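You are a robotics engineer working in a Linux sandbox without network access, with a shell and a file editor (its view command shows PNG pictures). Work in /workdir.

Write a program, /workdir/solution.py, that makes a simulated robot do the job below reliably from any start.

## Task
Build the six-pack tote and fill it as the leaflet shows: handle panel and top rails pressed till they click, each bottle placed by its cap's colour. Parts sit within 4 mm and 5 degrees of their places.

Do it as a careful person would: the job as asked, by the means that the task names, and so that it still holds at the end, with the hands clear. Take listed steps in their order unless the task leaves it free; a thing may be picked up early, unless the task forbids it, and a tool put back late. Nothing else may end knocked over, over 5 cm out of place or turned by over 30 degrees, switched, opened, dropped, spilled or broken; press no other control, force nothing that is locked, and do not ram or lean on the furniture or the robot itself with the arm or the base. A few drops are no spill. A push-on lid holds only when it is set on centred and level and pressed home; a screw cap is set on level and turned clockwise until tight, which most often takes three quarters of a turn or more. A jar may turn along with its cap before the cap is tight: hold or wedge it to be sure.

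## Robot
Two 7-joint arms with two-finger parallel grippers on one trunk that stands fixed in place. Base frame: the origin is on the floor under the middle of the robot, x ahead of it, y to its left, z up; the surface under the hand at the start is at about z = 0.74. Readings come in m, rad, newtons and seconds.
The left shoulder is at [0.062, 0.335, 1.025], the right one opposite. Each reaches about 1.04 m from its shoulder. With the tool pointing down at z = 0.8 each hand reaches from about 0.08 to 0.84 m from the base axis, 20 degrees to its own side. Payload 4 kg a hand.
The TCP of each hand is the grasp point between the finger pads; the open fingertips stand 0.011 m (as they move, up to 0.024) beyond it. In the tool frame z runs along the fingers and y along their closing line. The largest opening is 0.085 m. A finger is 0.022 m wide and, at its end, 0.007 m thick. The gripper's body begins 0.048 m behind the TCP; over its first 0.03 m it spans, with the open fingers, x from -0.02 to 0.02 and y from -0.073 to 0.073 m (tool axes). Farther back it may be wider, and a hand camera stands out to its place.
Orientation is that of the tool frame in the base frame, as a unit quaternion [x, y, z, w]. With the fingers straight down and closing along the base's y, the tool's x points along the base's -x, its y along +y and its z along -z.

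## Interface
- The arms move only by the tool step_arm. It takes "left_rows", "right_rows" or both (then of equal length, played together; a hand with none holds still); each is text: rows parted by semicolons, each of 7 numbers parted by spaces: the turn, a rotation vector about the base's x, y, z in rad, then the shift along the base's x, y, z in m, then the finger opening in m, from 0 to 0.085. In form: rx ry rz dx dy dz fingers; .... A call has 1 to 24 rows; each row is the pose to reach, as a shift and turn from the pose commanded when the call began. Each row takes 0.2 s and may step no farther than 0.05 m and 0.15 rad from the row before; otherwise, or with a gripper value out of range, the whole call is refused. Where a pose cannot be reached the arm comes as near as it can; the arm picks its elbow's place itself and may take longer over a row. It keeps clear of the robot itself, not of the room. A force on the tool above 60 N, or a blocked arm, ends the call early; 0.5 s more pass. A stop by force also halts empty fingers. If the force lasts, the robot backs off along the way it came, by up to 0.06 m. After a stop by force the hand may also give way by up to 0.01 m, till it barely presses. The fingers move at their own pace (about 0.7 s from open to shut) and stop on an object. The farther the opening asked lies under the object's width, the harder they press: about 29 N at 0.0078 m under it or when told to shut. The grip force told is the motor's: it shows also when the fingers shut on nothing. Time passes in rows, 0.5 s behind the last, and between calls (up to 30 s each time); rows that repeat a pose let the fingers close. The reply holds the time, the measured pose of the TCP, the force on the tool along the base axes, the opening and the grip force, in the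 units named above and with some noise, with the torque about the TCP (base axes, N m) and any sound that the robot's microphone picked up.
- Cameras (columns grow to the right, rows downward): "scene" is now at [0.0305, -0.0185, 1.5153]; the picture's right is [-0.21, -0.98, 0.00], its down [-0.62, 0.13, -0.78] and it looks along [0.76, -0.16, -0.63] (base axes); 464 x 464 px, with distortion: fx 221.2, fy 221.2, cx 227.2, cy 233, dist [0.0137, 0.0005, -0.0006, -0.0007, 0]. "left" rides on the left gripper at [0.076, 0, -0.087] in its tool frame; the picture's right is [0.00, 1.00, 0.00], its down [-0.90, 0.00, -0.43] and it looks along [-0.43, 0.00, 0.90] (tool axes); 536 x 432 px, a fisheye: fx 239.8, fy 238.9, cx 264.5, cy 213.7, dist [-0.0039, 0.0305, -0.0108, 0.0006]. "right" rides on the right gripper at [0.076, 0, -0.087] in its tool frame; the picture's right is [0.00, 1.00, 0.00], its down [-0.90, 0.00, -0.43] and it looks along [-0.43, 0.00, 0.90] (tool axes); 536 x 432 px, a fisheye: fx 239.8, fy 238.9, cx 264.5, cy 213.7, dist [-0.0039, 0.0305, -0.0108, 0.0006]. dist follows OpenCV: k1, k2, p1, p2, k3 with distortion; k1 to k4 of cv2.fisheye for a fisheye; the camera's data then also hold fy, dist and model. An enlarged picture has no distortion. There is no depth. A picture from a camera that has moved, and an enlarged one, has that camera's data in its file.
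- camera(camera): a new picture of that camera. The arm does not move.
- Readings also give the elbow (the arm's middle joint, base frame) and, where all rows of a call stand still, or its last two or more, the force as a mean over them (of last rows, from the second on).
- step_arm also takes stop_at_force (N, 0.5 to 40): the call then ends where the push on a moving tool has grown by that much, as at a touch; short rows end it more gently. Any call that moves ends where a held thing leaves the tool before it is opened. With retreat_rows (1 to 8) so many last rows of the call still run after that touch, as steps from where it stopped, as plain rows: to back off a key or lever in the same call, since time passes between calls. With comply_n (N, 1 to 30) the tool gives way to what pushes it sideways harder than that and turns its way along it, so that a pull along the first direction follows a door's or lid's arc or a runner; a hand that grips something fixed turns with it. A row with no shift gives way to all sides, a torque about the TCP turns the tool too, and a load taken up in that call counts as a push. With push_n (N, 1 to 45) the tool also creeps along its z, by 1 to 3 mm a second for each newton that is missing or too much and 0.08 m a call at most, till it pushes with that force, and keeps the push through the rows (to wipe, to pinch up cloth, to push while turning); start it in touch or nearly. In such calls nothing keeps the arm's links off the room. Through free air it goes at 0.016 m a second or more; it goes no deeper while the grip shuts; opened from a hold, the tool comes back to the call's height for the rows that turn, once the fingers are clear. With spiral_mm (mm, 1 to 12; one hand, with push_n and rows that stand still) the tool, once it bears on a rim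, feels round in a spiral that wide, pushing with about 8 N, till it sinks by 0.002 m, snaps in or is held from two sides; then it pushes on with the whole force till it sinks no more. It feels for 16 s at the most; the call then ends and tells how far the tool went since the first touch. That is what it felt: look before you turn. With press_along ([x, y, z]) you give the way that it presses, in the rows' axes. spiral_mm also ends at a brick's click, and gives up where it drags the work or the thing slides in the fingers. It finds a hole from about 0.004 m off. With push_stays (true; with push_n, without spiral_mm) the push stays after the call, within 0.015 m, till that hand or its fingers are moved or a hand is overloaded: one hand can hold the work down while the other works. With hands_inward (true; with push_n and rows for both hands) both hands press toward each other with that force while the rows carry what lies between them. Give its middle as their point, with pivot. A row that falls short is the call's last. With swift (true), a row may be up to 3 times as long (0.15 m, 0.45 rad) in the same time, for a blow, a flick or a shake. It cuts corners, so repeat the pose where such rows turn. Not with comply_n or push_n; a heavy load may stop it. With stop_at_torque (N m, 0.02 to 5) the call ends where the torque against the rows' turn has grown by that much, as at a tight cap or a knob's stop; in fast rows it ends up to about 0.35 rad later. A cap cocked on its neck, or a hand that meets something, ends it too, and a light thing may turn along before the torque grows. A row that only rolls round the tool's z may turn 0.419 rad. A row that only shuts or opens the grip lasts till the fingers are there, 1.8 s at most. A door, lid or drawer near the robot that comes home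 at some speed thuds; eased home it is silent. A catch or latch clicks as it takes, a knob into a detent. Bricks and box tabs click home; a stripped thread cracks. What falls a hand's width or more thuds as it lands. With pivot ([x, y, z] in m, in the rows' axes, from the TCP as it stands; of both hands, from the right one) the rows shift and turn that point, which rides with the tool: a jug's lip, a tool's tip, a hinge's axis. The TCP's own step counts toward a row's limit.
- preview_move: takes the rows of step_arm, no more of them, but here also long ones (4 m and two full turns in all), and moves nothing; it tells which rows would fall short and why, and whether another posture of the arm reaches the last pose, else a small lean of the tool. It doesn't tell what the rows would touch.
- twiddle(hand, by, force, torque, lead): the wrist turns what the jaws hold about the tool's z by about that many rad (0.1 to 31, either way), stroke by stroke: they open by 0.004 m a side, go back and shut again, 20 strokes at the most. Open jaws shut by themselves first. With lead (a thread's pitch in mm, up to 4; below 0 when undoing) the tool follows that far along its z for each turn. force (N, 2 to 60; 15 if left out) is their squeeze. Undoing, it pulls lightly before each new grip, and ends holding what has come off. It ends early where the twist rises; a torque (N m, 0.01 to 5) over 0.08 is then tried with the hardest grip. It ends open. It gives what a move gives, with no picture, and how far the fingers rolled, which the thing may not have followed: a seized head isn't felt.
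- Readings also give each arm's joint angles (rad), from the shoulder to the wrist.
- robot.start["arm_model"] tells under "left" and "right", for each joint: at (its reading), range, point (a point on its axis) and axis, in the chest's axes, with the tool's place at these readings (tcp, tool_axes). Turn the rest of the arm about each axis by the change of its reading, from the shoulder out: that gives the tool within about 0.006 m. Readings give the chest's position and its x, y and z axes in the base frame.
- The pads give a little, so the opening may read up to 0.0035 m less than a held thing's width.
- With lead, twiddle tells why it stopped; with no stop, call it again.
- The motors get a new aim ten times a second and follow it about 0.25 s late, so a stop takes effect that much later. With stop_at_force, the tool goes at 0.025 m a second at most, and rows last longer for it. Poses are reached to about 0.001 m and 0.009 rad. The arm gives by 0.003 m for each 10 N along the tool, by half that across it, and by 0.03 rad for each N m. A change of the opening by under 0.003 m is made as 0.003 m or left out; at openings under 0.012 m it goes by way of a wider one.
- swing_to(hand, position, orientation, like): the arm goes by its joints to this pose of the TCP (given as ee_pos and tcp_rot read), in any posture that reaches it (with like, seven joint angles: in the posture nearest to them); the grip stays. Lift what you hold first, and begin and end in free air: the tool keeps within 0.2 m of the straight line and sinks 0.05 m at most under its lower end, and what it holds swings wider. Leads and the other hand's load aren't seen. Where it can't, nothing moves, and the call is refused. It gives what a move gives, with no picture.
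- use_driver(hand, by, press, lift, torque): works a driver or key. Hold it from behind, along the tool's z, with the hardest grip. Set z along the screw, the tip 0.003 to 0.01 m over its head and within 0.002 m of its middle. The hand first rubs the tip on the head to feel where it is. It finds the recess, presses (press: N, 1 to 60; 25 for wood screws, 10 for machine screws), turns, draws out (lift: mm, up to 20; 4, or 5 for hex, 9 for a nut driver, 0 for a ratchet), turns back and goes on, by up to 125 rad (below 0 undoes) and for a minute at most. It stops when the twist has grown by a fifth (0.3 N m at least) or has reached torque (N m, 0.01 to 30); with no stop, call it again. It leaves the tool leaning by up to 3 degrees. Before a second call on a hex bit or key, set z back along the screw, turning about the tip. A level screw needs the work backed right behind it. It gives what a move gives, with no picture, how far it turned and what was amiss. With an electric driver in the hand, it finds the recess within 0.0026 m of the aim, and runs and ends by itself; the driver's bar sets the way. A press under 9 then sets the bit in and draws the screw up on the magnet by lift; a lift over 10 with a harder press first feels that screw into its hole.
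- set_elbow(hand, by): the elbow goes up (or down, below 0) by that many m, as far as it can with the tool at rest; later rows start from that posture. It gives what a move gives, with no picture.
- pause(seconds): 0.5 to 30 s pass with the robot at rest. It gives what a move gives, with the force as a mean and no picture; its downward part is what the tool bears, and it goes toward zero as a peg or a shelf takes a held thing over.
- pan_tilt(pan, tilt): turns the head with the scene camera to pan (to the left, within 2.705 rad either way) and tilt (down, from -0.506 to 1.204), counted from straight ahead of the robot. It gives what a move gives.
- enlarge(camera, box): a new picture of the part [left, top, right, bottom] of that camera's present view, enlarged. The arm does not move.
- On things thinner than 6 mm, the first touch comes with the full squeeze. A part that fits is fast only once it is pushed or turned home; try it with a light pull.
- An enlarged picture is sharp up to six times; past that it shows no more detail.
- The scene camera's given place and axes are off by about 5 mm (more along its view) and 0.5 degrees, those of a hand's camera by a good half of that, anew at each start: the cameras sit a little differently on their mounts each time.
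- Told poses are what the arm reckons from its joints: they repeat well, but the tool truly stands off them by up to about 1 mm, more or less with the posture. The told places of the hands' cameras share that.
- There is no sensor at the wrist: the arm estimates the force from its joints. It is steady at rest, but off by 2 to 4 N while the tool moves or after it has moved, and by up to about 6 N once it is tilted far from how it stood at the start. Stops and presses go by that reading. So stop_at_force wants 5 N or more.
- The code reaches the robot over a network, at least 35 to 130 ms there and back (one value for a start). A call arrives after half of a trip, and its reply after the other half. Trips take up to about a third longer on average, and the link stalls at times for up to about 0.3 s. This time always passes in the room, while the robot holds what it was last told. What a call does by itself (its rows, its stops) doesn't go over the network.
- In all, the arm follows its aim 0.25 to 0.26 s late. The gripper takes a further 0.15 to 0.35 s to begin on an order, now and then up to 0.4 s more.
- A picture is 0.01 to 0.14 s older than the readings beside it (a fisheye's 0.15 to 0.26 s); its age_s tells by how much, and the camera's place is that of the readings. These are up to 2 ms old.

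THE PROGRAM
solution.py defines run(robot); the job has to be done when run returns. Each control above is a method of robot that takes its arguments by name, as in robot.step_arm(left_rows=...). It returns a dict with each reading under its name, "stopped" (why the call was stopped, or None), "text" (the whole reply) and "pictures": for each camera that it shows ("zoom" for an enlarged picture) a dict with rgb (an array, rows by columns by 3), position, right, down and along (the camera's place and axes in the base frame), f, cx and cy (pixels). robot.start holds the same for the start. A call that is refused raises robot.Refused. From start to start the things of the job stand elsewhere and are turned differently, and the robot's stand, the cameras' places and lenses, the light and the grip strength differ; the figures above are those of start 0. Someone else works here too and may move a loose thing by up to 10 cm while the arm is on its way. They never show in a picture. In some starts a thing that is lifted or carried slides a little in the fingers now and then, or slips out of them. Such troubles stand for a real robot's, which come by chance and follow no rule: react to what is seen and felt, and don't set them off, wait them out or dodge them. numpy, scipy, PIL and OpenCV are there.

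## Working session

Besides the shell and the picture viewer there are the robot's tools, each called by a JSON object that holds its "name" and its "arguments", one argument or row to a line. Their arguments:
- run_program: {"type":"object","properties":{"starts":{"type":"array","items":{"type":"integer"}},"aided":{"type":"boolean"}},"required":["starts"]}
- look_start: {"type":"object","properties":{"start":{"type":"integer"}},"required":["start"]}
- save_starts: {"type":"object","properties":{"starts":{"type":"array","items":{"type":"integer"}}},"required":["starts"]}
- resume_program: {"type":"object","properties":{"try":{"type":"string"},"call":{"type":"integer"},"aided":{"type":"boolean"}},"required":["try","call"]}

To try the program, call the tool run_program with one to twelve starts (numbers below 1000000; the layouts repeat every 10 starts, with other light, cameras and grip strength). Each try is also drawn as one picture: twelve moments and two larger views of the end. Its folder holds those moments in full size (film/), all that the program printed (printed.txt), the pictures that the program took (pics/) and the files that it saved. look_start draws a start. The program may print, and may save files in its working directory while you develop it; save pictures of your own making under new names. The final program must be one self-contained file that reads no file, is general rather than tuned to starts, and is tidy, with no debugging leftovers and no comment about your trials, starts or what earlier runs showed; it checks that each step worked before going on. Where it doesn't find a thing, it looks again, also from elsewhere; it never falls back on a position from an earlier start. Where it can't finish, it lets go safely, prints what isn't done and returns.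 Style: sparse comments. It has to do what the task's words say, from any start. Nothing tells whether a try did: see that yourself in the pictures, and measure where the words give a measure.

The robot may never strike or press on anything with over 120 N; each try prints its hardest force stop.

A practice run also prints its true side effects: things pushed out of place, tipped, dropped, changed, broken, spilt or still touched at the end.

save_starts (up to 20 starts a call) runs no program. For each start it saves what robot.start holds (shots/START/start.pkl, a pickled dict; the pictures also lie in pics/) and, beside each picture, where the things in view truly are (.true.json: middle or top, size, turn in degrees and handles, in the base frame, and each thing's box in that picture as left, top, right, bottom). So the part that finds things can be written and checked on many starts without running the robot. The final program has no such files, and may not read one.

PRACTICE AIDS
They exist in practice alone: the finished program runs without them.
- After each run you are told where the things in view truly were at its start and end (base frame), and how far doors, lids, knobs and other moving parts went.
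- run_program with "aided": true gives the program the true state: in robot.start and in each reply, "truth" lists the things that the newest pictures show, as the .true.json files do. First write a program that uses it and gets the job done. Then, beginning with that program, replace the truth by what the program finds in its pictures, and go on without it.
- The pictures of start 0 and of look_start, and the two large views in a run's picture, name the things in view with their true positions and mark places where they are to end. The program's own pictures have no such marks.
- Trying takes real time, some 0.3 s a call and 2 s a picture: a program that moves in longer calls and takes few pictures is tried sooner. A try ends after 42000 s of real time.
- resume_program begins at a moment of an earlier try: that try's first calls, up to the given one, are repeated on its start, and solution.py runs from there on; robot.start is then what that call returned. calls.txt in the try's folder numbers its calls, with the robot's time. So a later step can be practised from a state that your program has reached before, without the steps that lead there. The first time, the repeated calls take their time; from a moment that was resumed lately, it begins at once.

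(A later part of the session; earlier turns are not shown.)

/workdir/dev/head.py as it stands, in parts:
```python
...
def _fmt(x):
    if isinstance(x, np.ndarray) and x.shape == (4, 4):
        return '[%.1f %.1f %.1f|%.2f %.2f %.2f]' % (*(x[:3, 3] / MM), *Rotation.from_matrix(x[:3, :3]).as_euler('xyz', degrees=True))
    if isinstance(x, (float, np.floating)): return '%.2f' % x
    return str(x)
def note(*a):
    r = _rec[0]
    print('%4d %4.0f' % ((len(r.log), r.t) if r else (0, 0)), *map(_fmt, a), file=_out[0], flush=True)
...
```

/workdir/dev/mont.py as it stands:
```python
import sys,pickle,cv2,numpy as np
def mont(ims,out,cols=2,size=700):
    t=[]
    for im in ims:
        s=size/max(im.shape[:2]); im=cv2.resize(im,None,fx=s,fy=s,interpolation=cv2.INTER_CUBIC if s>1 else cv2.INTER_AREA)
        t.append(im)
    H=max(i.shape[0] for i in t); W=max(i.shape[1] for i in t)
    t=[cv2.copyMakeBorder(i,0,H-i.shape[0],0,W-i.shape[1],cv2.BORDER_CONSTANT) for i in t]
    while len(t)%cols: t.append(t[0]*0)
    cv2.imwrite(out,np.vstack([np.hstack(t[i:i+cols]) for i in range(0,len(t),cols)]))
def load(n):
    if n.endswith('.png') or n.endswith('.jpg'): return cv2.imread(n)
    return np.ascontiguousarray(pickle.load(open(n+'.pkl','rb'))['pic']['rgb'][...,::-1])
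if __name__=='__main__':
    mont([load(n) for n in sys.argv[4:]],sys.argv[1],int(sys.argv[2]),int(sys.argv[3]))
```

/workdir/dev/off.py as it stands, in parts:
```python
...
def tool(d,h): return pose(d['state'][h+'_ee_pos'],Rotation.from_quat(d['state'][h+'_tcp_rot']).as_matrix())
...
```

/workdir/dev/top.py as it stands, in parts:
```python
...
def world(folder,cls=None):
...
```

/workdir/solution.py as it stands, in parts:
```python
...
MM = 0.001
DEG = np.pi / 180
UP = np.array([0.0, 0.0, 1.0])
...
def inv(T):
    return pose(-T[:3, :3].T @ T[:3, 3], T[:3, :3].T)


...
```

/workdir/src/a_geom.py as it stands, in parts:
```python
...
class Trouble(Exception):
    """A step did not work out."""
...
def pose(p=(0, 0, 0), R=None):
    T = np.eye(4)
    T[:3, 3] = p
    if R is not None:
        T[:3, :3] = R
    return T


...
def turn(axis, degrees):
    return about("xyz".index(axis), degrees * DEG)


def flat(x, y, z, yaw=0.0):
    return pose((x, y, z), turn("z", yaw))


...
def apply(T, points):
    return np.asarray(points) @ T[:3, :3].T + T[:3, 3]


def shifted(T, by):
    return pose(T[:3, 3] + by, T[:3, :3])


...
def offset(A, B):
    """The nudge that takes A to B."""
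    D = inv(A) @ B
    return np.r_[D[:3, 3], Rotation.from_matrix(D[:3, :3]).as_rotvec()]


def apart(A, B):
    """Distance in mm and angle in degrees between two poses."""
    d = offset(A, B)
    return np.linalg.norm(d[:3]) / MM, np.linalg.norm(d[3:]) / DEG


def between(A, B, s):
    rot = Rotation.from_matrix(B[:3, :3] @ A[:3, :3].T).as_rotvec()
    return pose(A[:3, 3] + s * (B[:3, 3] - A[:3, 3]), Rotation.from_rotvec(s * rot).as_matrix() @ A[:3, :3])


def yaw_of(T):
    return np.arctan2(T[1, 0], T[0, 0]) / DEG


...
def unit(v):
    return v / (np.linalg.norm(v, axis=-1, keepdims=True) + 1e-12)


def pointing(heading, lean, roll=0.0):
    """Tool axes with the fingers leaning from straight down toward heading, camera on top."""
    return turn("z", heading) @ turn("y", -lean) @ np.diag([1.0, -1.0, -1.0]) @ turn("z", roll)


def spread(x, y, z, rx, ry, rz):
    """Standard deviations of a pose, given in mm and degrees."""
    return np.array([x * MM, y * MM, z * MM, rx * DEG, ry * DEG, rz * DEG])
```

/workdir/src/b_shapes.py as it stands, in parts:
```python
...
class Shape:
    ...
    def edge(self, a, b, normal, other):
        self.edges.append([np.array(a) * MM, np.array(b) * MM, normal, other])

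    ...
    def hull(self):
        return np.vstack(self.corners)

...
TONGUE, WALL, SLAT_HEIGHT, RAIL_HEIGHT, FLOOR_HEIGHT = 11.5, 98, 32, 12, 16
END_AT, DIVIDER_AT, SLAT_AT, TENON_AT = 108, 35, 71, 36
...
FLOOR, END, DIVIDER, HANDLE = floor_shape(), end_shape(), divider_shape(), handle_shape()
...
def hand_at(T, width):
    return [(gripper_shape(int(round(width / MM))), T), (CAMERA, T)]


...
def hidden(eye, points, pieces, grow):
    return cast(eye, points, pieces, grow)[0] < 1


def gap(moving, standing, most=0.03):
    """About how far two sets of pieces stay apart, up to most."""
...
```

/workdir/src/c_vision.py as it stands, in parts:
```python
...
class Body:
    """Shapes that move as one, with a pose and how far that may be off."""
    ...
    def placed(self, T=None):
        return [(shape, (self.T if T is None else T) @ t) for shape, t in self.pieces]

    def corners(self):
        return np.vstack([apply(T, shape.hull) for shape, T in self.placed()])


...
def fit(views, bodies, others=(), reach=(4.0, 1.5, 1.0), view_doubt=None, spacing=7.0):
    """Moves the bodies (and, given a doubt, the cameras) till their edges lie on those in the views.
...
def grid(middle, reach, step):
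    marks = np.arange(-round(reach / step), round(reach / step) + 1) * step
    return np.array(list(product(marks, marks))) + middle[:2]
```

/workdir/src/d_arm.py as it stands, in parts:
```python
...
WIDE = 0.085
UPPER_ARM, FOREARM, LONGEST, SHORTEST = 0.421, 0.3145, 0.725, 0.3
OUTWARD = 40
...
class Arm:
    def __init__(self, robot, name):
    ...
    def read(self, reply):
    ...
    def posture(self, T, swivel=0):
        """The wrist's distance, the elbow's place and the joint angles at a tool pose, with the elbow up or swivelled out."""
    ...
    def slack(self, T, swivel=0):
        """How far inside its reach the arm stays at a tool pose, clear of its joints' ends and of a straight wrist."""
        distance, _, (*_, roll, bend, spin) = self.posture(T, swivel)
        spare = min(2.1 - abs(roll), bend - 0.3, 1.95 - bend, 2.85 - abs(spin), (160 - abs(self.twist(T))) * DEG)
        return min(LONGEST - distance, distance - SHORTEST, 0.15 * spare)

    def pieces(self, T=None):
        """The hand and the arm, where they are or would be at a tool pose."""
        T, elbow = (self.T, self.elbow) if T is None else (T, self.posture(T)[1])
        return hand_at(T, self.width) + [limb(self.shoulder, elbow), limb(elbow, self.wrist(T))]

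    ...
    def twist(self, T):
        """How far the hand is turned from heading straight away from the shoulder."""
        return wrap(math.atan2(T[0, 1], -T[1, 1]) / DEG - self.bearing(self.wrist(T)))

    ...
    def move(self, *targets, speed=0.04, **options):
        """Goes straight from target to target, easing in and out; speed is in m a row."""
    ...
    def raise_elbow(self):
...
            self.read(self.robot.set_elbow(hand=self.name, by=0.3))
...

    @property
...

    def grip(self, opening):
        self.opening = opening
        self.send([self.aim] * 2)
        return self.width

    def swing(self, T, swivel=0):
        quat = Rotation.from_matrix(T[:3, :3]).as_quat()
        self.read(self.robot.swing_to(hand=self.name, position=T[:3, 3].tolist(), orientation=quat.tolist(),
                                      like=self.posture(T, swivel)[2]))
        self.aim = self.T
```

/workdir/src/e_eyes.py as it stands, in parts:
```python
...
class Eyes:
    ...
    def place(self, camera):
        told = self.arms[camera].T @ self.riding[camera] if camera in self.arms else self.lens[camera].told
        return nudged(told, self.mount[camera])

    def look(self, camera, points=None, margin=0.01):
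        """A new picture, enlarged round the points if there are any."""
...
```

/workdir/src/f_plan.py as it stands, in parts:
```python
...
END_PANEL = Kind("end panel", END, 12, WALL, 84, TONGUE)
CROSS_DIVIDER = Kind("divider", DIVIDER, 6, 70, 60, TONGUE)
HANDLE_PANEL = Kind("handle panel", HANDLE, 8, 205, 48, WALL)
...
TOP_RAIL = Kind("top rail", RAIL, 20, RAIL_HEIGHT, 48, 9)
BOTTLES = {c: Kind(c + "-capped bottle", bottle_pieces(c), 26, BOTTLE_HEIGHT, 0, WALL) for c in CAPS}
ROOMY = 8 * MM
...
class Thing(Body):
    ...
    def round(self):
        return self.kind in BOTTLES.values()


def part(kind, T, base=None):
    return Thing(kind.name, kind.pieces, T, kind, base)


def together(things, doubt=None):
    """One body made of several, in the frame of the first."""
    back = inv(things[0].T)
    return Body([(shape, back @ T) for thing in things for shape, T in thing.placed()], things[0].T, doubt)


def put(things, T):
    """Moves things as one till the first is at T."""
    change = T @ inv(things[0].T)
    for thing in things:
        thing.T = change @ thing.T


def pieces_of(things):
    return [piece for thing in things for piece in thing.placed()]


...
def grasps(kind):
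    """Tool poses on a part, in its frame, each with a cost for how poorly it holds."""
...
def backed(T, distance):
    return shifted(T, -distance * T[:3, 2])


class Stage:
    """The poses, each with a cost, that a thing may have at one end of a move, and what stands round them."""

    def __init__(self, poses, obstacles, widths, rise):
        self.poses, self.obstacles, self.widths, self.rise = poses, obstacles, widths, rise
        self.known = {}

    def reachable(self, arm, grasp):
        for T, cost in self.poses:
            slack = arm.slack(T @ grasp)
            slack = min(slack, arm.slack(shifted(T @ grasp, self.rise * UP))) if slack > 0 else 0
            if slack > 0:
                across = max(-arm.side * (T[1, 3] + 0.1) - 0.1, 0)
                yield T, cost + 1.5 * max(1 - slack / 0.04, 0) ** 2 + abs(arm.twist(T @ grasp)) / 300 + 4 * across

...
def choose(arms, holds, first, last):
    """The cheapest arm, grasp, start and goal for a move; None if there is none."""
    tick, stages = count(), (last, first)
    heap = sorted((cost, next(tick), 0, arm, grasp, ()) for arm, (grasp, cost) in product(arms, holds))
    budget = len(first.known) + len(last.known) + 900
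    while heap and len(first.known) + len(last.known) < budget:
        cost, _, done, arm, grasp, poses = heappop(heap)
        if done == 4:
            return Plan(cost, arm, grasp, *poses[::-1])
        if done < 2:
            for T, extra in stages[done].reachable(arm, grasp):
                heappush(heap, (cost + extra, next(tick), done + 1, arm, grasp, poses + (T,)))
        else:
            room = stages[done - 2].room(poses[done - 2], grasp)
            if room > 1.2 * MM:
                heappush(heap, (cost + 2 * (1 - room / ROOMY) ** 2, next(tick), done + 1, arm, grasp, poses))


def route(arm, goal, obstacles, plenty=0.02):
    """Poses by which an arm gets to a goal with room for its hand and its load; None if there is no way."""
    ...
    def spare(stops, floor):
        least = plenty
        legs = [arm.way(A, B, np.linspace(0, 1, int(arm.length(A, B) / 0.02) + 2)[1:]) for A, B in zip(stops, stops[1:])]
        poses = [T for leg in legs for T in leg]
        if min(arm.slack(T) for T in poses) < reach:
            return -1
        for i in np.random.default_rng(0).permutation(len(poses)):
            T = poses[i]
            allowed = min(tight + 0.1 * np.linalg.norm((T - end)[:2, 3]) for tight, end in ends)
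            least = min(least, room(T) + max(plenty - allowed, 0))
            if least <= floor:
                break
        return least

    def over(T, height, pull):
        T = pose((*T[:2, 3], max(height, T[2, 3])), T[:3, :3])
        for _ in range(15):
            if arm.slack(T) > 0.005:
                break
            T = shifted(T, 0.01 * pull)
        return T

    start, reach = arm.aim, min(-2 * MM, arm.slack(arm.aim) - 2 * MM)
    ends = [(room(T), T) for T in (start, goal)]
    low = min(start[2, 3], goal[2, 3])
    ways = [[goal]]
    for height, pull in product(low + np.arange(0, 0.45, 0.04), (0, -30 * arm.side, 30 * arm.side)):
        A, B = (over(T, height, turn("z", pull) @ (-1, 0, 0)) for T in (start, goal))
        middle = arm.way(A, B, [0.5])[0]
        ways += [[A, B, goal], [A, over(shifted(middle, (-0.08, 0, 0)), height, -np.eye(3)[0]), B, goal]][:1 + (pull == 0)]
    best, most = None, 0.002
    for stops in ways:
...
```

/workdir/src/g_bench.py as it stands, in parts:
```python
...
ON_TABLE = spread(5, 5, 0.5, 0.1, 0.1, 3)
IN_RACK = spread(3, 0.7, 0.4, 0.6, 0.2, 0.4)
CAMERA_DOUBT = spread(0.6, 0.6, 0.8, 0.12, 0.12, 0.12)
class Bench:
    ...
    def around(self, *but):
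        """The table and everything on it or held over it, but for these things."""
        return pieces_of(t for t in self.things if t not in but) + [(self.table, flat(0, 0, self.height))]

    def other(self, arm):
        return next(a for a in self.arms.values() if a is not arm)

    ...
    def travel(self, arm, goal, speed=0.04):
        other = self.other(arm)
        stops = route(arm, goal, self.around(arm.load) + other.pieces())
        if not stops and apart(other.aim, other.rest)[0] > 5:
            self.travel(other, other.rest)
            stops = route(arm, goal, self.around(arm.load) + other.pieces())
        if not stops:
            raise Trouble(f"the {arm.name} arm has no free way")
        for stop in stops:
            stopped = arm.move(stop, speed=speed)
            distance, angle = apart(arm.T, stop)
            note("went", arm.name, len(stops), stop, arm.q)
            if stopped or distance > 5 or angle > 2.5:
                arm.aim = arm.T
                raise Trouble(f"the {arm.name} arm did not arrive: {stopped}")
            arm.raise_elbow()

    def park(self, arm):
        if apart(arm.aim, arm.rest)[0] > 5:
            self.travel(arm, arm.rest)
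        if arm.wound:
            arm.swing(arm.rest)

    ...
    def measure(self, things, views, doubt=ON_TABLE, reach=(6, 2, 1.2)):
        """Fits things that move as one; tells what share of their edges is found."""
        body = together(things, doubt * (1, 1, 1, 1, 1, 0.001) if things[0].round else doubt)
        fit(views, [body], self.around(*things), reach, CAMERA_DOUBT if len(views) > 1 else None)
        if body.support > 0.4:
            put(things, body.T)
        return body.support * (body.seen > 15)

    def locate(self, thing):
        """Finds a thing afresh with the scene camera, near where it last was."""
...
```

```bash
cd /workdir && python3 - <<'E'
s=open('src/d_arm.py').read()
s=s.replace('min(2.1 - abs(roll)','min(2.4 - abs(roll)')
s=s.replace('''    def pieces(self, T=None):''','''    def swivel(self, T):
        """How far out the elbow should stand at a tool pose."""
        slack = self.slack(T)
        return OUTWARD if slack < 0.025 and self.slack(T, OUTWARD) > slack + 0.01 else 0

    def pieces(self, T=None):''')
s=s.replace('''        if np.linalg.norm(self.elbow - self.posture(self.T)[1]) > 0.05:
            self.read(self.robot.set_elbow(hand=self.name, by=0.3))
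            note("elbow", self.name, self.q, self.elbow - self.posture(self.T)[1], apart(self.T, self.aim))
''','''        if np.linalg.norm(self.elbow - self.posture(self.T)[1]) > 0.06 and not self.swivel(self.T):
            self.read(self.robot.set_elbow(hand=self.name, by=0.3))
''')
s=s.replace('''    def grip(self, opening):''','''    def carry(self, *places, **options):
        """Brings the load through these poses, keeping the present gap between aim and tool."""
        return self.move(*[T @ inv(self.load.T) @ self.aim for T in places], **options)

    def grip(self, opening):''')
open('src/d_arm.py','w').write(s)

s=open('src/f_plan.py').read()
s=s.replace('''    def __init__(self, poses, obstacles, widths, rise):
        self.poses, self.obstacles, self.widths, self.rise = poses, obstacles, widths, rise
''','''    def __init__(self, poses, obstacles, widths, rise, swivels=(0,)):
        self.poses, self.obstacles, self.widths, self.rise, self.swivels = poses, obstacles, widths, rise, swivels
''')
s=s.replace('''        for T, cost in self.poses:
            slack = arm.slack(T @ grasp)
            slack = min(slack, arm.slack(shifted(T @ grasp, self.rise * UP))) if slack > 0 else 0
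            if slack > 0:
''','''        for (T, cost), swivel in product(self.poses, self.swivels):
            slack = arm.slack(T @ grasp, swivel)
            slack = min(slack, arm.slack(shifted(T @ grasp, self.rise * UP), swivel)) if slack > 0 else 0
            if slack > 0:
                cost += swivel / 100
''')
s=s.replace('''        if min(arm.slack(T) for T in poses) < reach:''','''        if min(slack(T) for T in poses) < reach:''')
s=s.replace('''            if arm.slack(T) > 0.005:
                break
            T = shifted(T, 0.01 * pull)''','''            if arm.posture(T)[0] < LONGEST - 0.005:
                break
            T = shifted(T, 0.01 * pull)''')
s=s.replace('''    start, reach = arm.aim, min(-2 * MM, arm.slack(arm.aim) - 2 * MM)
''','''    def slack(T):
        return max(arm.slack(T, swivel) for swivel in swivels)

    start = arm.aim
    swivels = {0, arm.swivel(start), arm.swivel(goal)}
    reach = min(0, slack(start), slack(goal)) - 4 * MM
''')
open('src/f_plan.py','w').write(s)

s=open('src/g_bench.py').read()
s=s.replace('''        other = self.other(arm)
        stops = route(''','''        other = self.other(arm)
        if arm.swivel(goal) and not arm.load and not arm.swivel(arm.aim):
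            self.park(other)
            self.park(arm)
            arm.swing(pose((*goal[:2, 3], self.height + 0.34), goal[:3, :3]), OUTWARD)
        stops = route(''')
open('src/g_bench.py','w').write(s)
E
cat > src/h_job.py <<'E'
# ---------------------------------------------------------------- the job

IN_HAND = spread(4, 0.5, 4, 0.4, 3, 0.4)
IN_TOTE = spread(0.6, 0.5, 0.3, 0.4, 0.2, 0.3)
GROOVED = (HANDLE_PANEL, PLAIN, NAMED)
WOODWORK = ([(END_PANEL, flat(0, END_AT * MM, 0, 180)), (END_PANEL, flat(0, -END_AT * MM, 0))]
            + [(CROSS_DIVIDER, flat(0, side * DIVIDER_AT * MM, 0)) for side in (-1, 1)] + [(HANDLE_PANEL, flat(0, 0, 0, 90))]
            + [(kind, flat(side * SLAT_AT * MM, 0, level * SLAT_HEIGHT * MM, 90))
               for level, kind in enumerate((PLAIN, NAMED, PLAIN)) for side in (1, -1)])
RAILS = [(TOP_RAIL, flat(0, side * END_AT * MM, WALL * MM)) for side in (-1, 1)]
CELLS = [flat(x * MM, y * MM, 0) for x in (36, -36) for y in (70, 0, -70)]


def likes(kind, T):
    """The poses in which a part looks the same as at T."""
    yaws = range(0, 360, 15) if kind in BOTTLES.values() else [0] if kind is END_PANEL else [0, 180]
    return [(T @ flat(0, 0, 0, yaw), 0) for yaw in yaws]


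def fingertips(thing, headings, leans):
    """Tool poses, in a thing's frame, with the fingertips on the middle of its top."""
    top = max(apply(T, shape.hull)[:, 2].max() for shape, T in thing.pieces) * UP
    return [(pose(top, pointing(heading, lean)) @ pose((0.011 * (lean > 0), 0, -0.011)), lean / 100)
            for heading, lean in product(headings, leans)]


def tilted(T, point, degrees, axis="y"):
    """T turned about one of its own points."""
    return T @ pose(point, turn(axis, degrees)) @ pose(-np.asarray(point))


class Job(Bench):
    def loose(self, kind):
        return [t for t in self.things if t.kind is kind and t.seat is None]

    def standing(self, thing):
        return Stage([(thing.T, 0)], self.around(thing), [thing.kind.wide, thing.kind.thickness], 0.03, (0, OUTWARD))

    def seated(self, kind, T, obstacles):
        return Stage(likes(kind, T), obstacles, [kind.loose, kind.thickness], kind.entry + 0.02)

    def choose(self, holds, first, last):
        return choose(self.arms.values(), holds, first, last)

    # ------------------------------------------------------------ making room

    def clearance(self, pieces):
        """A function that tells how far points on the table are from these pieces and from its edge."""
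        def cells(points):
            return np.clip((np.asarray(points)[..., :2] - (0.2, -1.2)) / 0.003, 0, (399, 799)).round().astype(np.int32)

        free = np.zeros((800, 400), np.uint8)
        cv2.fillConvexPoly(free, cells(self.rim), 1)
        for shape, T in pieces:
            cv2.fillConvexPoly(free, cv2.convexHull(cells(apply(T, shape.hull))), 0)
        distance = cv2.distanceTransform(free, cv2.DIST_L2, 5) * 0.003
        return lambda points: distance[cells(points)[..., 1], cells(points)[..., 0]]

    def work_place(self):
        """A pose for the floor at which the arms reach all of the tote."""
        clear = self.clearance(pieces_of(t for t in self.things if t is not self.floor and t.kind is not TOP_RAIL))
        left, right = self.arms["left"], self.arms["right"]

        def mark(T):
            way = min(clear(apply(between(self.floor.T, T, s), FLOOR.wires)).min() for s in (0.25, 0.5, 0.75))
            reach = min(left.slack(T @ pose((0, END_AT * MM, 0.125), pointing(0, 0))),
                        right.slack(T @ pose((SLAT_AT * MM, 0, 0.16), pointing(90, 7))))
            return (3 * min(way, 0.008) + 1.5 * min(clear(apply(T, FLOOR.wires)).min(), 0.035) + 2 * min(reach, 0.035)
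                    - 0.1 * apart(T, self.floor.T)[0] * MM)

        return max((flat(*place, self.floor.T[2, 3], yaw_of(self.floor.T)) for place in grid(self.floor.T[:3, 3], 0.24, 0.008)
                    if 0.55 < place[0] < 0.68 and abs(place[1] + 0.15) < 0.12), key=mark)

    def drag_plan(self, thing, goals):
        holds = fingertips(thing, (0, 180) if thing is self.floor else (90, -90), (10, 20, 30, 40, 50, 58))
        return self.choose(holds, Stage([(thing.T, 0)], self.around(thing), [WIDE], 0.04),
                           Stage(goals, self.around(thing), [WIDE], 0.04))

    def drag(self, thing, plan):
        """Slides a flat thing over the table under two fingertips."""
        arm = plan.arm
        self.approach(thing, plan, WIDE)
        touch = thing.T @ plan.grasp
        arm.move(shifted(touch, 6 * MM * UP))
        if not arm.move(shifted(touch, -8 * MM * UP), speed=0.001, stop_at_force=6):
            arm.move(shifted(touch, 0.05 * UP))
            raise Trouble(f"the fingers did not feel the {thing.name}")
        force = arm.force
        arm.move(shifted(arm.aim, -2.5 * MM * UP))
        note("drag", (arm.T - touch)[:3, 3] / MM, arm.force - force)
        arm.move(plan.goal @ inv(thing.T) @ arm.aim, speed=0.008)
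        note("drag", arm.force - force)
        arm.move(shifted(arm.aim, 0.045 * UP))
        thing.T = plan.goal
        found = self.measure([thing], [self.eyes.look(arm.name)], ON_TABLE * 3, (25, 8, 3, 1.2))
        note("dragged", thing.name, found, plan.goal, thing.T)
        if found < 0.6:
            self.find(thing)

    def rail_plan(self, rail, floor, keep_free):
        """A way to bring a rail to a free place from which it can later be put on the tote at this floor pose."""
        others = [t for t in self.things if t not in (rail, self.floor)]
        clear = self.clearance(pieces_of(others) + keep_free)
        later = (self.around(rail, self.floor, *(t for t in others if t.base)) + [(FLOOR, floor)]
                 + [(kind.pieces, floor @ seat) for kind, seat in WOODWORK])
        last, line = self.seated(TOP_RAIL, floor @ RAILS[0][1], later), np.outer(np.linspace(-0.08, 0.08, 9), (1, 0, 0))
        if clear(apply(rail.T, line)).min() > 0.022 and self.choose(
                grasps(TOP_RAIL), Stage([(rail.T, 0)], later, [TOP_RAIL.wide], 0.03), last):
            return None, None
        places, spots = grid(rail.T[:3, 3], 0.4, 0.016), []
        for yaw in yaw_of(rail.T) + np.arange(-90, 90, 15):
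            rooms = clear(places[:, None] + apply(flat(0, 0, 0, yaw), line)[:, :2]).min(1)
            spots += [(flat(*place, self.height, yaw), 3 * np.linalg.norm(place - rail.T[:2, 3]) + 20 * max(0.045 - room, 0)
                       + abs(yaw - yaw_of(rail.T)) / 200) for place, room in zip(places, rooms) if room > 0.025 and place[0] < 0.86]
        spots.sort(key=lambda spot: spot[1])
        here, table = self.standing(rail), Stage([], self.around(rail), [TOP_RAIL.loose], 0.03)
        table.poses = spots[:40]
        lift = self.choose(grasps(TOP_RAIL), here, table)
        if not lift:
            spots = [(T, cost) for T, cost in spots if apart(T, rail.T)[1] < 65 and all(
                clear(apply(between(rail.T, T, s), line)).min() > 0.016 for s in (0.25, 0.5, 0.75))]
        for _ in range(12):
            then = self.choose(grasps(TOP_RAIL), Stage(spots[:120], later, [TOP_RAIL.wide], 0.03), last)
            if then:
                table.poses = likes(TOP_RAIL, then.start)
                plan = self.choose(grasps(TOP_RAIL), here, table) if lift else self.drag_plan(rail, [(then.start, 0)])
                if plan:
                    return plan, bool(lift)
            spots = [(T, cost) for T, cost in spots if max(apart(T, then.start)[0] / 30, apart(T, then.start)[1] / 10) > 1
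                     ] if then else spots[120:]
        raise Trouble("there is no place for a top rail")

    def stow(self, rail, floor, keep_free):
        for _ in range(4):
            plan, lift = self.rail_plan(rail, floor, keep_free)
            if not plan:
                return
            note("stow", lift, plan.arm.name, plan.start, plan.goal, plan.grasp)
            if lift:
                self.take(rail, plan)
                self.put_down(plan.arm, plan.goal)
            else:
                self.drag(rail, plan)
        raise Trouble("a top rail does not come within reach")

    def make_room(self):
        """Draws the floor and the rails to where the arms can work on them."""
        for _ in range(4):
            goal = self.work_place()
            note("work place", goal)
            if apart(goal, self.floor.T)[0] < 13:
                break
            swept = [(FLOOR, between(self.floor.T, goal, s)) for s in np.linspace(0, 1, 5)]
            for rail in self.loose(TOP_RAIL):
                if gap(rail.placed(), swept) < 0.012:
                    self.stow(rail, goal, swept)
            plan = self.drag_plan(self.floor, [(goal, 0)])
            if not plan:
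                raise Trouble("the floor is out of reach")
            self.drag(self.floor, plan)
        for rail in self.loose(TOP_RAIL):
            self.stow(rail, self.floor.T, self.floor.placed())

    # ------------------------------------------------------------ taking and putting

    def find(self, thing):
        for arm in self.arms.values():
            self.park(arm)
        if not self.locate(thing):
            raise Trouble(f"the {thing.name} is not to be seen")

    def approach(self, thing, plan, opening):
        """Brings the hand over a thing and measures it from there."""
        arm, before = plan.arm, thing.T
        arm.grip(opening)
        self.travel(arm, shifted(thing.T @ plan.grasp, 0.045 * UP))
        family = self.family(thing)
        views = [self.eyes.look(arm.name), self.eyes.look("scene", together(family).corners())]
        found = self.measure(family, views)
        alone = self.measure([thing], views, IN_RACK, (3, 1.2)) if thing.base else found
        note("approach", thing.name, found, alone, offset(before, thing.T) / spread(1, 1, 1, 1, 1, 1))
        if min(found, alone) < 0.5:
            self.find(thing)
            raise Trouble(f"the {thing.name} was not where it had been")

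    def take(self, thing, plan):
        arm, kind = plan.arm, thing.kind
        self.approach(thing, plan, kind.wide)
        T = thing.T @ plan.grasp
        arm.move(shifted(T, 0.04 * UP))
        if arm.move(T, speed=0.005, stop_at_force=8):
            arm.move(shifted(T, 0.045 * UP))
            raise Trouble(f"the fingers met something on the way to the {thing.name}")
        width = arm.grip(0)
        note("took", width / MM, arm.squeeze, offset(T, arm.T) / spread(1, 1, 1, 1, 1, 1))
        if not -4 * MM < width - kind.thickness < (7 if thing.round else 2) * MM:
            arm.grip(kind.wide)
            arm.move(shifted(T, 0.045 * UP))
            raise Trouble(f"the fingers did not close on the {thing.name}")
        arm.load, arm.hold = thing, inv(arm.T) @ thing.T
        across = arm.hold[1, :3] @ plan.grasp[:3, 3] + arm.hold[1, 3]
        arm.hold = pose((0, -across, 0)) @ arm.hold
        thing.origin, thing.base = (thing.T, thing.base), None
        arm.move(shifted(arm.aim, 0.03 * UP), speed=0.008)

    def release(self, arm):
        thing, arm.load = arm.load, None
        arm.grip(thing.kind.loose)
        arm.move(shifted(arm.aim, 0.045 * UP), speed=0.01)

    def put_down(self, arm, T):
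        thing = arm.load
        self.travel(arm, shifted(T, 0.025 * UP) @ inv(arm.hold), 0.025)
        arm.carry(shifted(T, -1 * MM * UP), speed=0.003, stop_at_force=6)
        self.release(arm)
        thing.T = flat(*thing.T[:2, 3], T[2, 3], yaw_of(thing.T))
        if self.measure([thing], [self.eyes.look(arm.name)]) < 0.5:
            self.find(thing)

    # ------------------------------------------------------------ fitting parts

    def place_of(self, kind, seat):
        """The pose of a seat, going by the end panels where they hold the part."""
        T = self.floor.T @ seat
        ends = {t.seat[1, 3] > 0: t.T @ inv(t.seat) for t in self.things if t.kind is END_PANEL and t.seat is not None}
        if kind is TOP_RAIL:
            return ends[seat[1, 3] > 0] @ seat
        if kind in GROOVED:
            a, b = (apply(ends[side > 0], (seat[0, 3], side * END_AT * MM, WALL * MM)) for side in (-1, 1))
            along = (b - a) * np.sign(seat[1, 0])
            return flat(*(a + b)[:2] / 2, T[2, 3], np.arctan2(along[1], along[0]) / DEG)
        return T

    def watch(self, holder, goal):
        """Brings the other hand's camera to where it best sees the held part meet the tote."""
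        arm, held = self.other(holder), holder.load
        marks = self.marks(held, goal)
        holder_eye = self.eyes.place(holder.name)[:3, 3]
        things = pieces_of(self.things) + holder.pieces()
        seen = [~hidden(holder_eye, points, things, -0.7 * MM) for points in marks]
        standing = self.around() + holder.pieces() + holder.pieces(goal @ inv(holder.hold))
        options = []
        for target, heading, lean, distance in product([p.mean(0) for p in marks[::2]], range(0, 360, 20), (20, 35, 50, 65, 78), (0.1, 0.16)):
            T = pose(target, pointing(heading, lean)) @ pose((-0.03, 0, -distance))
            if arm.slack(T) > 0.02 and not arm.swivel(T):
                camera = T @ self.eyes.riding[arm.name]
                mark = 0
                for points, known in zip(marks, seen):
                    sight = unit(points - camera[:3, 3])
                    fresh = np.linalg.norm(np.cross(sight, unit(points - holder_eye)), axis=1)
                    shown = ~hidden(camera[:3, 3], points, things + hand_at(T, arm.width)[:1], -0.7 * MM) & (sight @ camera[:3, 2] > 0.7)
                    mark += np.sqrt(np.sum(shown * np.where(known, fresh, 1.3) / np.linalg.norm(points - camera[:3, 3], axis=1)))
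                options.append((mark - abs(arm.twist(T)) / 40, T))
        tries = 0
        for mark, T in sorted(options, key=lambda option: -option[0]):
            if gap(arm.pieces(T), standing, 0.035) > 0.03 and tries < 3:
                tries += 1
                if route(arm, T, self.around() + holder.pieces()):
                    note("watch", mark, T)
                    return self.travel(arm, T)

    def marks(self, held, goal):
        """Points of the held part, and of the tote, round each end of the edge that goes in first."""
        own, tote = (np.vstack([apply(T, shape.wires) for shape, T in pieces])
                     for pieces in (held.placed(), pieces_of(self.family(self.floor))))
        half, marks = held.pieces[0][0].hull[:, 0].max(), []
        for side in (-1, 1):
            spot = apply(goal, (side * half, 0, held.kind.entry))
            for points in (own, tote):
                marks.append(points[np.argsort(np.linalg.norm(points - spot, axis=1))[:40:2]])
        return marks

    def sight(self, thing, goal, reach, holder=None):
        """Measures the tote and a part over or in it, in the same pictures."""
        tote = [t for t in self.family(self.floor) if t is not thing]
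        marks = np.vstack(self.marks(thing, goal))
        views = [self.eyes.look("scene", np.vstack([thing.corners(), together(tote).corners()]))]
        for name, arm in self.arms.items():
            if apart(arm.aim, arm.rest)[0] > 50:
                eye = self.eyes.place(name)[:3, 3]
                shown = marks[~hidden(eye, marks, pieces_of(self.things) + hand_at(arm.T, arm.width)[:1], -0.7 * MM)]
                views.append(self.eyes.look(name, shown if reach < 5 and len(shown) > 8 else None, 0.02))
        grip = pose(inv(holder.hold)[:3, 3]) if holder else np.eye(4)
        doubt = spread(3, 3, 3, 2, 2, 0.001) if thing.round else IN_HAND if holder else spread(1.5, 1.5, 2, 1, 1, 1)
        body = Body([(shape, inv(grip) @ T) for shape, T in thing.pieces], thing.T @ grip, doubt)
        whole = together(tote, ON_TABLE * 0.5)
        fit(views, [whole, body], self.around(thing, *tote), (reach, 2, 1.2), CAMERA_DOUBT)
        note("sight", whole.support, whole.seen, body.support, body.seen, offset(self.floor.T, whole.T) / spread(1, 1, 1, 1, 1, 1),
             offset(thing.T @ grip, body.T) / spread(1, 1, 1, 1, 1, 1))
        if min(whole.support, body.support) < 0.4:
            return False
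        put(tote, whole.T)
        ends = [t for t in tote if t.kind is END_PANEL]
        if holder and thing.kind in GROOVED + (TOP_RAIL,):
            bodies = [Body(END, self.floor.T @ t.seat, IN_TOTE) for t in ends]
            fit(views, bodies + [body], self.around(thing, *ends), (2, 1.2))
            for end, fitted in zip(ends, bodies):
                end.T = fitted.T
                note("  end", fitted.support, fitted.seen, offset(self.floor.T @ end.seat, end.T) / spread(1, 1, 1, 1, 1, 1))
        thing.T = body.T @ inv(grip)
        if holder:
            holder.hold = inv(holder.T) @ thing.T
        return True

    def arrive(self, arm, T):
        """Brings the load down to a pose, again and again till it is there exactly."""
        for _ in range(4):
            arm.carry(shifted(T, 7 * MM * UP), T, T, speed=0.004)
            miss = np.abs(apply(T, arm.load.pieces[0][0].hull) - apply(arm.load.T, arm.load.pieces[0][0].hull))[:, :2].max()
            note("arrive", miss / MM, offset(T, arm.load.T) / spread(1, 1, 1, 1, 1, 1))
            if miss < 0.35 * MM:
                break

    def off_seat(self, thing, T):
        """How far the corners of a part are off their places: sideways, and the highest."""
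        misses = apply(thing.T, thing.pieces[0][0].hull) - apply(T, thing.pieces[0][0].hull)
        return np.linalg.norm(misses[:, :2], axis=1).max(), misses[:, 2].max()

    def thread(self, arm, seat, shake):
        """Sets a slat or the handle panel into the grooves, one end after the other; tells whether both are in."""
        thing = arm.load
        side = np.sign(apply(inv(thing.T), self.eyes.place(arm.name)[:3, 3])[0] - inv(arm.hold)[0, 3])
        corner = np.array([side * 107.5 * MM, 0, 0])

        def at(height, inward, tilt):
            return tilted(self.place_of(thing.kind, seat) @ pose((-side * inward * MM, 0, (WALL + height) * MM)), corner, side * tilt)

        self.arrive(arm, at(3, 1.5, 2.6))
        if not self.sight(thing, self.place_of(thing.kind, seat), 2, arm):
            return False
        self.arrive(arm, at(2, 1.5, 2.6))
        sway = np.array([0, 1, 0, -1] * 3) * shake
        stopped = arm.carry(*[at(0.5 - 0.4 * i, 1.5, 2.6) @ pose((0, s, 0)) for i, s in enumerate(sway)], at(-4.5, 1.5, 2.6),
                            stop_at_force=8)
        stopped = stopped or arm.carry(at(-4.5, -1.3, 2.6), at(-4.5, -1.3, 1.5), *[
            tilted(at(-4.5, -1.3, 1.3 - 0.11 * i), corner, s / 0.215 / DEG, "z") for i, s in enumerate(sway)], at(-5, -1, 0),
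            speed=0.003, stop_at_force=10)
        note("thread", stopped, offset(at(0, 0, 0), thing.T) / spread(1, 1, 1, 1, 1, 1))
        return (self.sight(thing, self.place_of(thing.kind, seat), 8, arm)
                and self.off_seat(thing, self.place_of(thing.kind, seat))[1] < (WALL - 2) * MM)

    def insert(self, arm, seat):
        thing, kind = arm.load, arm.load.kind
        for attempt in range(5):
            goal = self.place_of(kind, seat)
            if attempt:
                arm.move(shifted(arm.aim, (goal[2, 3] + kind.entry + 0.012 - thing.corners()[:, 2].min() * 0 - thing.T[2, 3]) * UP), speed=0.008)
            else:
                self.travel(arm, shifted(goal, (kind.entry + 0.02) * UP) @ inv(arm.hold), 0.03)
                self.watch(arm, goal)
            if not self.sight(thing, goal, 12, arm):
                continue
            if kind in GROOVED:
                if not self.thread(arm, seat, min(attempt, 2) * 0.7 * MM):
                    continue
            else:
                self.arrive(arm, shifted(self.place_of(kind, seat), (kind.entry + 4 * MM) * UP))
                if not self.sight(thing, goal, 2, arm):
                    continue
                self.arrive(arm, shifted(self.place_of(kind, seat), (kind.entry + 3 * MM) * UP))
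            goal = self.place_of(kind, seat)
            force = arm.force
            stopped = arm.carry(shifted(goal, -1 * MM * UP), speed=0.004, stop_at_force=10)
            note("down", stopped, offset(goal, thing.T) / spread(1, 1, 1, 1, 1, 1), arm.force - force)
            if self.sight(thing, goal, 8, arm):
                sideways, high = self.off_seat(thing, self.place_of(kind, seat))
                note("seat", sideways / MM, high / MM)
                if sideways < 3 * MM and high < (7 if kind in (HANDLE_PANEL, TOP_RAIL) else 2) * MM:
                    return
        raise Trouble(f"the {kind.name} does not go in")

    def press(self, thing):
        """Presses a part home with the closed fingertips till it clicks."""
        holds = [(backed(T, 0.013), cost * 5) for T, cost in fingertips(thing, range(0, 360, 90), (0, 8, 16, 24))]
        stage = Stage([(thing.T, 0)], self.around(thing), [0], 0.03)
        plan = self.choose(holds, stage, stage)
        arm, touch = plan.arm, thing.T @ plan.grasp
        self.park(self.other(arm))
        arm.grip(0)
        self.travel(arm, shifted(touch, 0.02 * UP))
        force = arm.force
        note("touch", arm.move(shifted(touch, -0.008 * UP), speed=0.002, stop_at_force=6), (arm.T - touch)[:3, 3] / MM, arm.force - force)
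        for _ in range(14):
            arm.move(shifted(arm.aim, -1.5 * MM * UP))
            note("press", (arm.T - touch)[:3, 3] / MM, arm.force - force, arm.heard)
            if (arm.force - force)[2] > 50 or (force - arm.force)[2] > 50:
                break
        arm.move(shifted(touch, 0.04 * UP), speed=0.01)

    def fit_part(self, kind, seat):
        last = self.seated(kind, self.place_of(kind, seat), self.around())
        plans = [(self.choose(grasps(kind), self.standing(thing), last), thing) for thing in self.loose(kind)]
        plans = [pair for pair in plans if pair[0]]
        if not plans:
            raise Trouble(f"no {kind.name} can be brought to its place")
        plan, thing = min(plans, key=lambda pair: pair[0].cost)
        arm = plan.arm
        note("PLAN", kind.name, arm.name, plan.cost, plan.start @ plan.grasp, plan.goal @ plan.grasp)
        seat = min((T for T, _ in likes(kind, seat)), key=lambda T: apart(self.floor.T @ T, plan.goal)[1])
        self.park(self.other(arm))
        self.take(thing, plan)
        self.insert(arm, seat)
        self.release(arm)
        thing.base, thing.seat = self.floor, seat
        self.sight(thing, self.place_of(kind, seat), 5)
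        note("PLACED", kind.name, offset(self.floor.T @ seat, thing.T) / spread(1, 1, 1, 1, 1, 1))
        if kind in (HANDLE_PANEL, TOP_RAIL):
            self.press(thing)
            self.sight(thing, self.place_of(kind, seat), 5)
            note("PRESSED", kind.name, offset(self.floor.T @ seat, thing.T) / spread(1, 1, 1, 1, 1, 1))
        thing.T = self.floor.T @ seat
E
cat > /tmp/t2.py <<'E'
exec(open('/workdir/dev/top.py').read())
import sys
ims=[]
for i in map(int,sys.argv[2:]):
    b=world(f'runs/011_start{i}',Job); t0=time.time(); goal=b.work_place(); print('layout',i,_fmt(b.floor.T),_fmt(goal),'%.1fs'%(time.time()-t0))
    swept=[(FLOOR,between(b.floor.T,goal,s)) for s in np.linspace(0,1,5)]
    def stow(rail,keep):
        for k in range(3):
            t0=time.time()
            try: p,lift=b.rail_plan(rail,goal,keep)
            except Trouble as e: print('  TROUBLE',e); return
            if not p: return
            print('  ',lift,p.arm.name,_fmt(p.start),_fmt(p.goal),_fmt(p.grasp),'%.1fs'%(time.time()-t0)); rail.T=p.goal
    for r in b.loose(TOP_RAIL):
        if gap(r.placed(),swept)<.012: stow(r,swept)
    p=b.drag_plan(b.floor,[(goal,0)]); print('  floor',p and (p.arm.name,_fmt(p.grasp))); b.floor.T=goal
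    for r in b.loose(TOP_RAIL): stow(r,b.floor.placed())
    im=top(pieces_of(b.things),b.rim,420); cv2.putText(im,str(i),(30,30),0,1,0); ims.append(im)
mont(ims,sys.argv[1],3,630)
E
(python3 /tmp/t2.py /tmp/a.png 0 1 2 3 4 5 > /tmp/o1 2>&1 &  python3 /tmp/t2.py /tmp/b.png 6 7 8 9 > /tmp/o2 2>&1; wait); cat /tmp/o1 /tmp/o2
```

```text
layout 0 [704.4 -184.6 755.8|-0.02 -0.00 -2.97] [608.4 -160.6 755.8|0.00 0.00 -2.97] 0.2s
  TROUBLE there is no place for a top rail
  floor ('right', '[8.9 0.0 12.7|180.00 -10.00 0.00]')
  TROUBLE there is no place for a top rail
layout 1 [719.1 -163.8 755.7|0.02 -0.02 4.66] [623.1 -155.8 755.7|0.00 0.00 4.66] 0.2s
  TROUBLE there is no place for a top rail
  floor ('right', '[8.9 0.0 12.7|180.00 -10.00 0.00]')
  TROUBLE there is no place for a top rail
   False right [862.2 -160.6 739.6|0.03 -0.00 77.39] [830.2 -176.6 739.7|0.00 0.00 47.39] [0.0 -1.4 27.5|180.00 -40.00 -90.00] 2.0s
layout 2 [709.9 -131.2 755.5|-0.01 0.03 -5.48] [621.9 -115.2 755.5|0.00 0.00 -5.48] 0.2s
  TROUBLE there is no place for a top rail
  floor ('right', '[8.9 0.0 12.7|180.00 -10.00 0.00]')
  TROUBLE there is no place for a top rail
layout 3 [719.8 -150.4 756.1|0.03 -0.01 -0.09] [623.8 -134.4 756.1|0.00 0.00 -0.09] 0.2s
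  TROUBLE there is no place for a top rail
  floor ('right', '[8.9 0.0 12.7|180.00 -10.00 0.00]')
  TROUBLE there is no place for a top rail
layout 4 [740.3 -193.5 755.8|-0.00 -0.01 -4.48] [596.3 -169.5 755.8|0.00 0.00 -4.48] 0.2s
  TROUBLE there is no place for a top rail
  floor ('right', '[8.9 0.0 12.7|180.00 -10.00 0.00]')
  TROUBLE there is no place for a top rail
   False right [912.5 -210.5 739.9|0.01 -0.00 63.38] [832.5 -210.5 739.8|0.00 0.00 33.38] [-0.0 1.4 27.5|180.00 -50.00 -90.00] 2.3s
layout 5 [711.8 -169.1 755.8|0.00 -0.00 -0.68] [615.8 -145.1 755.8|0.00 0.00 -0.68] 0.2s
  TROUBLE there is no place for a top rail
  floor ('right', '[8.9 0.0 12.7|180.00 -10.00 0.00]')
  TROUBLE there is no place for a top rail
   True right [891.1 -226.8 739.8|0.01 -0.00 58.63] [827.1 -226.8 739.8|0.00 0.00 28.63] [-48.0 0.0 25.9|180.00 -50.00 0.00] 3.8s
layout 6 [733.0 -151.4 756.3|0.00 0.03 -0.10] [613.0 -151.4 756.3|0.00 0.00 -0.10] 0.2s
  TROUBLE there is no place for a top rail
  floor ('right', '[8.9 0.0 12.7|180.00 -10.00 0.00]')
  TROUBLE there is no place for a top rail
   False right [915.6 -56.1 740.4|-0.02 0.00 -95.97] [819.6 -120.1 740.4|0.00 0.00 -125.97] [-0.0 -1.4 27.5|180.00 -50.00 90.00] 2.6s
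layout 7 [747.6 -149.2 755.7|-0.01 -0.03 -5.17] [611.6 -141.2 755.7|0.00 0.00 -5.17] 0.2s
  TROUBLE there is no place for a top rail
  floor ('right', '[8.9 0.0 12.7|180.00 -10.00 0.00]')
  TROUBLE there is no place for a top rail
   False right [939.3 -115.4 739.4|-0.02 0.01 -74.69] [859.3 -99.4 739.6|0.00 0.00 -44.69] [0.0 1.4 27.5|180.00 -40.00 90.00] 2.0s
layout 8 [732.2 -170.3 755.5|-0.00 -0.01 1.14] [612.2 -154.3 755.5|0.00 0.00 1.14] 0.2s
   True right [584.1 -194.3 739.5|0.01 -0.00 74.23] [536.1 93.7 739.6|0.00 0.00 89.23] [-16.0 0.0 27.2|180.00 -7.00 0.00] 4.8s
  floor ('right', '[8.9 0.0 12.7|180.00 -10.00 0.00]')
   False right [884.2 -225.1 739.5|0.01 -0.00 82.77] [804.2 -225.1 739.6|0.00 0.00 67.77] [0.0 -4.0 27.0|180.00 -30.00 -90.00] 1.5s
layout 9 [696.9 -142.8 756.3|-0.02 0.01 -0.40] [624.9 -126.8 756.3|0.00 0.00 -0.40] 0.2s
  TROUBLE there is no place for a top rail
  floor ('right', '[8.9 0.0 12.7|180.00 -10.00 0.00]')
  TROUBLE there is no place for a top rail
   True right [885.8 -170.1 740.4|0.02 0.00 61.98] [837.8 -186.1 740.4|0.00 0.00 31.98] [-48.0 0.0 25.9|180.00 -50.00 0.00] 3.7s
```

```bash
cd /workdir && cat > /tmp/t3.py <<'E'
exec(open('/workdir/dev/top.py').read())
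_ch=choose
def choose(arms,holds,first,last):
    t=time.time(); p=_ch(arms,holds,first,last); print('choose',len(first.poses),len(last.poses),len(first.known),len(last.known),'%.1fs'%(time.time()-t),p and (p.arm.name,_fmt(p.start),_fmt(p.goal),_fmt(p.grasp)),[_fmt(x[0]) for x in (first.poses if len(first.poses)>2 else last.poses)[:2]]); return p
b=world('runs/011_start3',Job); goal=b.work_place()
swept=[(FLOOR,between(b.floor.T,goal,s)) for s in np.linspace(0,1,5)]
r=min(b.loose(TOP_RAIL),key=lambda t:t.T[0,3])
b.rail_plan(r,goal,swept)
E
python3 /tmp/t3.py 2>&1 | cut -c1-330 | head -12
```

```text
choose 1 40 0 900 3.1s None ['[569.6 -396.4 740.3|0.00 0.00 74.72]', '[553.6 -396.4 740.3|0.00 0.00 74.72]']
choose 0 2 0 0 0.0s None ['[623.6 -242.4 854.1|0.00 0.00 -0.09]', '[623.6 -242.4 854.1|0.00 0.00 179.91]']
choose 0 2 0 0 0.0s None ['[623.6 -242.4 854.1|0.00 0.00 -0.09]', '[623.6 -242.4 854.1|0.00 0.00 179.91]']
choose 0 2 0 0 0.0s None ['[623.6 -242.4 854.1|0.00 0.00 -0.09]', '[623.6 -242.4 854.1|0.00 0.00 179.91]']
choose 0 2 0 0 0.0s None ['[623.6 -242.4 854.1|0.00 0.00 -0.09]', '[623.6 -242.4 854.1|0.00 0.00 179.91]']
choose 0 2 0 0 0.0s None ['[623.6 -242.4 854.1|0.00 0.00 -0.09]', '[623.6 -242.4 854.1|0.00 0.00 179.91]']
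choose 0 2 0 0 0.0s None ['[623.6 -242.4 854.1|0.00 0.00 -0.09]', '[623.6 -242.4 854.1|0.00 0.00 179.91]']
choose 0 2 0 0 0.0s None ['[623.6 -242.4 854.1|0.00 0.00 -0.09]', '[623.6 -242.4 854.1|0.00 0.00 179.91]']
choose 0 2 0 0 0.0s None ['[623.6 -242.4 854.1|0.00 0.00 -0.09]', '[623.6 -242.4 854.1|0.00 0.00 179.91]']
choose 0 2 0 0 0.0s None ['[623.6 -242.4 854.1|0.00 0.00 -0.09]', '[623.6 -242.4 854.1|0.00 0.00 179.91]']
choose 0 2 0 0 0.0s None ['[623.6 -242.4 854.1|0.00 0.00 -0.09]', '[623.6 -242.4 854.1|0.00 0.00 179.91]']
choose 0 2 0 0 0.0s None ['[623.6 -242.4 854.1|0.00 0.00 -0.09]', '[623.6 -242.4 854.1|0.00 0.00 179.91]']
```

```bash
cd /workdir && python3 - <<'E'
s=open('src/f_plan.py').read()
s=s.replace("cost + 2 * (1 - room / ROOMY) ** 2, next(tick)","cost + 2 * (1 - room / ROOMY) ** 2 - 0.55, next(tick)")
open('src/f_plan.py','w').write(s)
s=open('src/g_bench.py').read()
s=s.replace("[(self.table, flat(0, 0, self.height))]","[(self.table, flat(0, 0, self.height - 5 * MM))]")
open('src/g_bench.py','w').write(s)
E
(python3 /tmp/t2.py /tmp/a.png 0 1 2 3 4 5 > /tmp/o1 2>&1 &  python3 /tmp/t2.py /tmp/b.png 6 7 8 9 > /tmp/o2 2>&1; wait); cat /tmp/o1 /tmp/o2 | grep -v floor | sed 's/|[-0-9. ]* \([-0-9.]*\)\]/|\1]/g'; python3 dev/mont.py /tmp/c.png 1 1890 /tmp/a.png /tmp/b.png
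```

```text
layout 0 [704.4 -184.6 755.8|-2.97] [608.4 -160.6 755.8|-2.97] 0.2s
   True right [549.3 -171.1 739.7|63.46] [565.3 -427.1 739.7|78.46] [0.0 0.0 26.0|0.00] 1.4s
layout 1 [719.1 -163.8 755.7|4.66] [623.1 -155.8 755.7|4.66] 0.2s
   True left [570.0 -95.3 739.6|-89.07] [538.0 80.7 739.7|-89.07] [8.0 0.0 26.0|0.00] 0.9s
   False right [862.2 -160.6 739.6|77.39] [830.2 -176.6 739.7|47.39] [0.0 -1.4 27.5|-90.00] 1.0s
layout 2 [709.9 -131.2 755.5|-5.48] [621.9 -115.2 755.5|-5.48] 0.2s
   True right [536.5 -170.2 739.6|-84.88] [536.5 -362.2 739.6|95.12] [0.0 0.0 26.0|180.00] 1.1s
layout 3 [719.8 -150.4 756.1|-0.09] [623.8 -134.4 756.1|-0.09] 0.2s
   True right [569.6 -140.4 740.3|74.72] [569.6 -396.4 740.3|74.72] [0.0 0.0 26.0|0.00] 1.4s
layout 4 [740.3 -193.5 755.8|-4.48] [596.3 -169.5 755.8|-4.48] 0.2s
   True right [573.4 -209.4 739.8|67.09] [541.4 -433.4 739.8|-82.91] [0.0 0.0 26.0|0.00] 1.1s
   False right [912.5 -210.5 739.9|63.38] [832.5 -210.5 739.8|33.38] [-0.0 1.4 27.5|-90.00] 1.1s
layout 5 [711.8 -169.1 755.8|-0.68] [615.8 -145.1 755.8|-0.68] 0.2s
   True left [563.3 -72.6 739.8|74.90] [547.3 103.4 739.8|89.90] [0.0 0.0 26.0|180.00] 1.4s
   True right [891.1 -226.8 739.8|58.63] [827.1 -226.8 739.8|28.63] [-48.0 0.0 25.9|0.00] 0.9s
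layout 6 [733.0 -151.4 756.3|-0.10] [613.0 -151.4 756.3|-0.10] 0.2s
   True right [568.2 -326.2 740.3|-81.03] [552.2 -406.2 740.4|-81.03] [0.0 0.0 26.0|0.00] 1.2s
   False right [915.6 -56.1 740.4|-95.97] [819.6 -120.1 740.4|-125.97] [-0.0 -1.4 27.5|90.00] 1.5s
layout 7 [747.6 -149.2 755.7|-5.17] [611.6 -141.2 755.7|-5.17] 0.2s
   True right [603.8 -206.2 739.4|-82.81] [571.8 -398.2 739.6|97.19] [0.0 0.0 26.0|180.00] 1.5s
   False right [939.3 -115.4 739.4|-74.69] [859.3 -99.4 739.6|-44.69] [0.0 1.4 27.5|90.00] 1.2s
layout 8 [732.2 -170.3 755.5|1.14] [612.2 -154.3 755.5|1.14] 0.2s
   True left [584.1 -194.3 739.5|74.23] [536.1 93.7 739.6|-90.77] [48.0 0.0 27.5|180.00] 1.5s
   False right [884.2 -225.1 739.5|82.77] [804.2 -225.1 739.6|67.77] [0.0 -4.0 27.0|-90.00] 1.1s
layout 9 [696.9 -142.8 756.3|-0.40] [624.9 -126.8 756.3|-0.40] 0.2s
   True right [550.7 -157.7 740.3|-72.77] [534.7 -365.7 740.4|92.23] [0.0 0.0 26.0|180.00] 1.1s
   True right [885.8 -170.1 740.4|61.98] [837.8 -186.1 740.4|31.98] [-48.0 0.0 25.9|0.00] 0.9s
```

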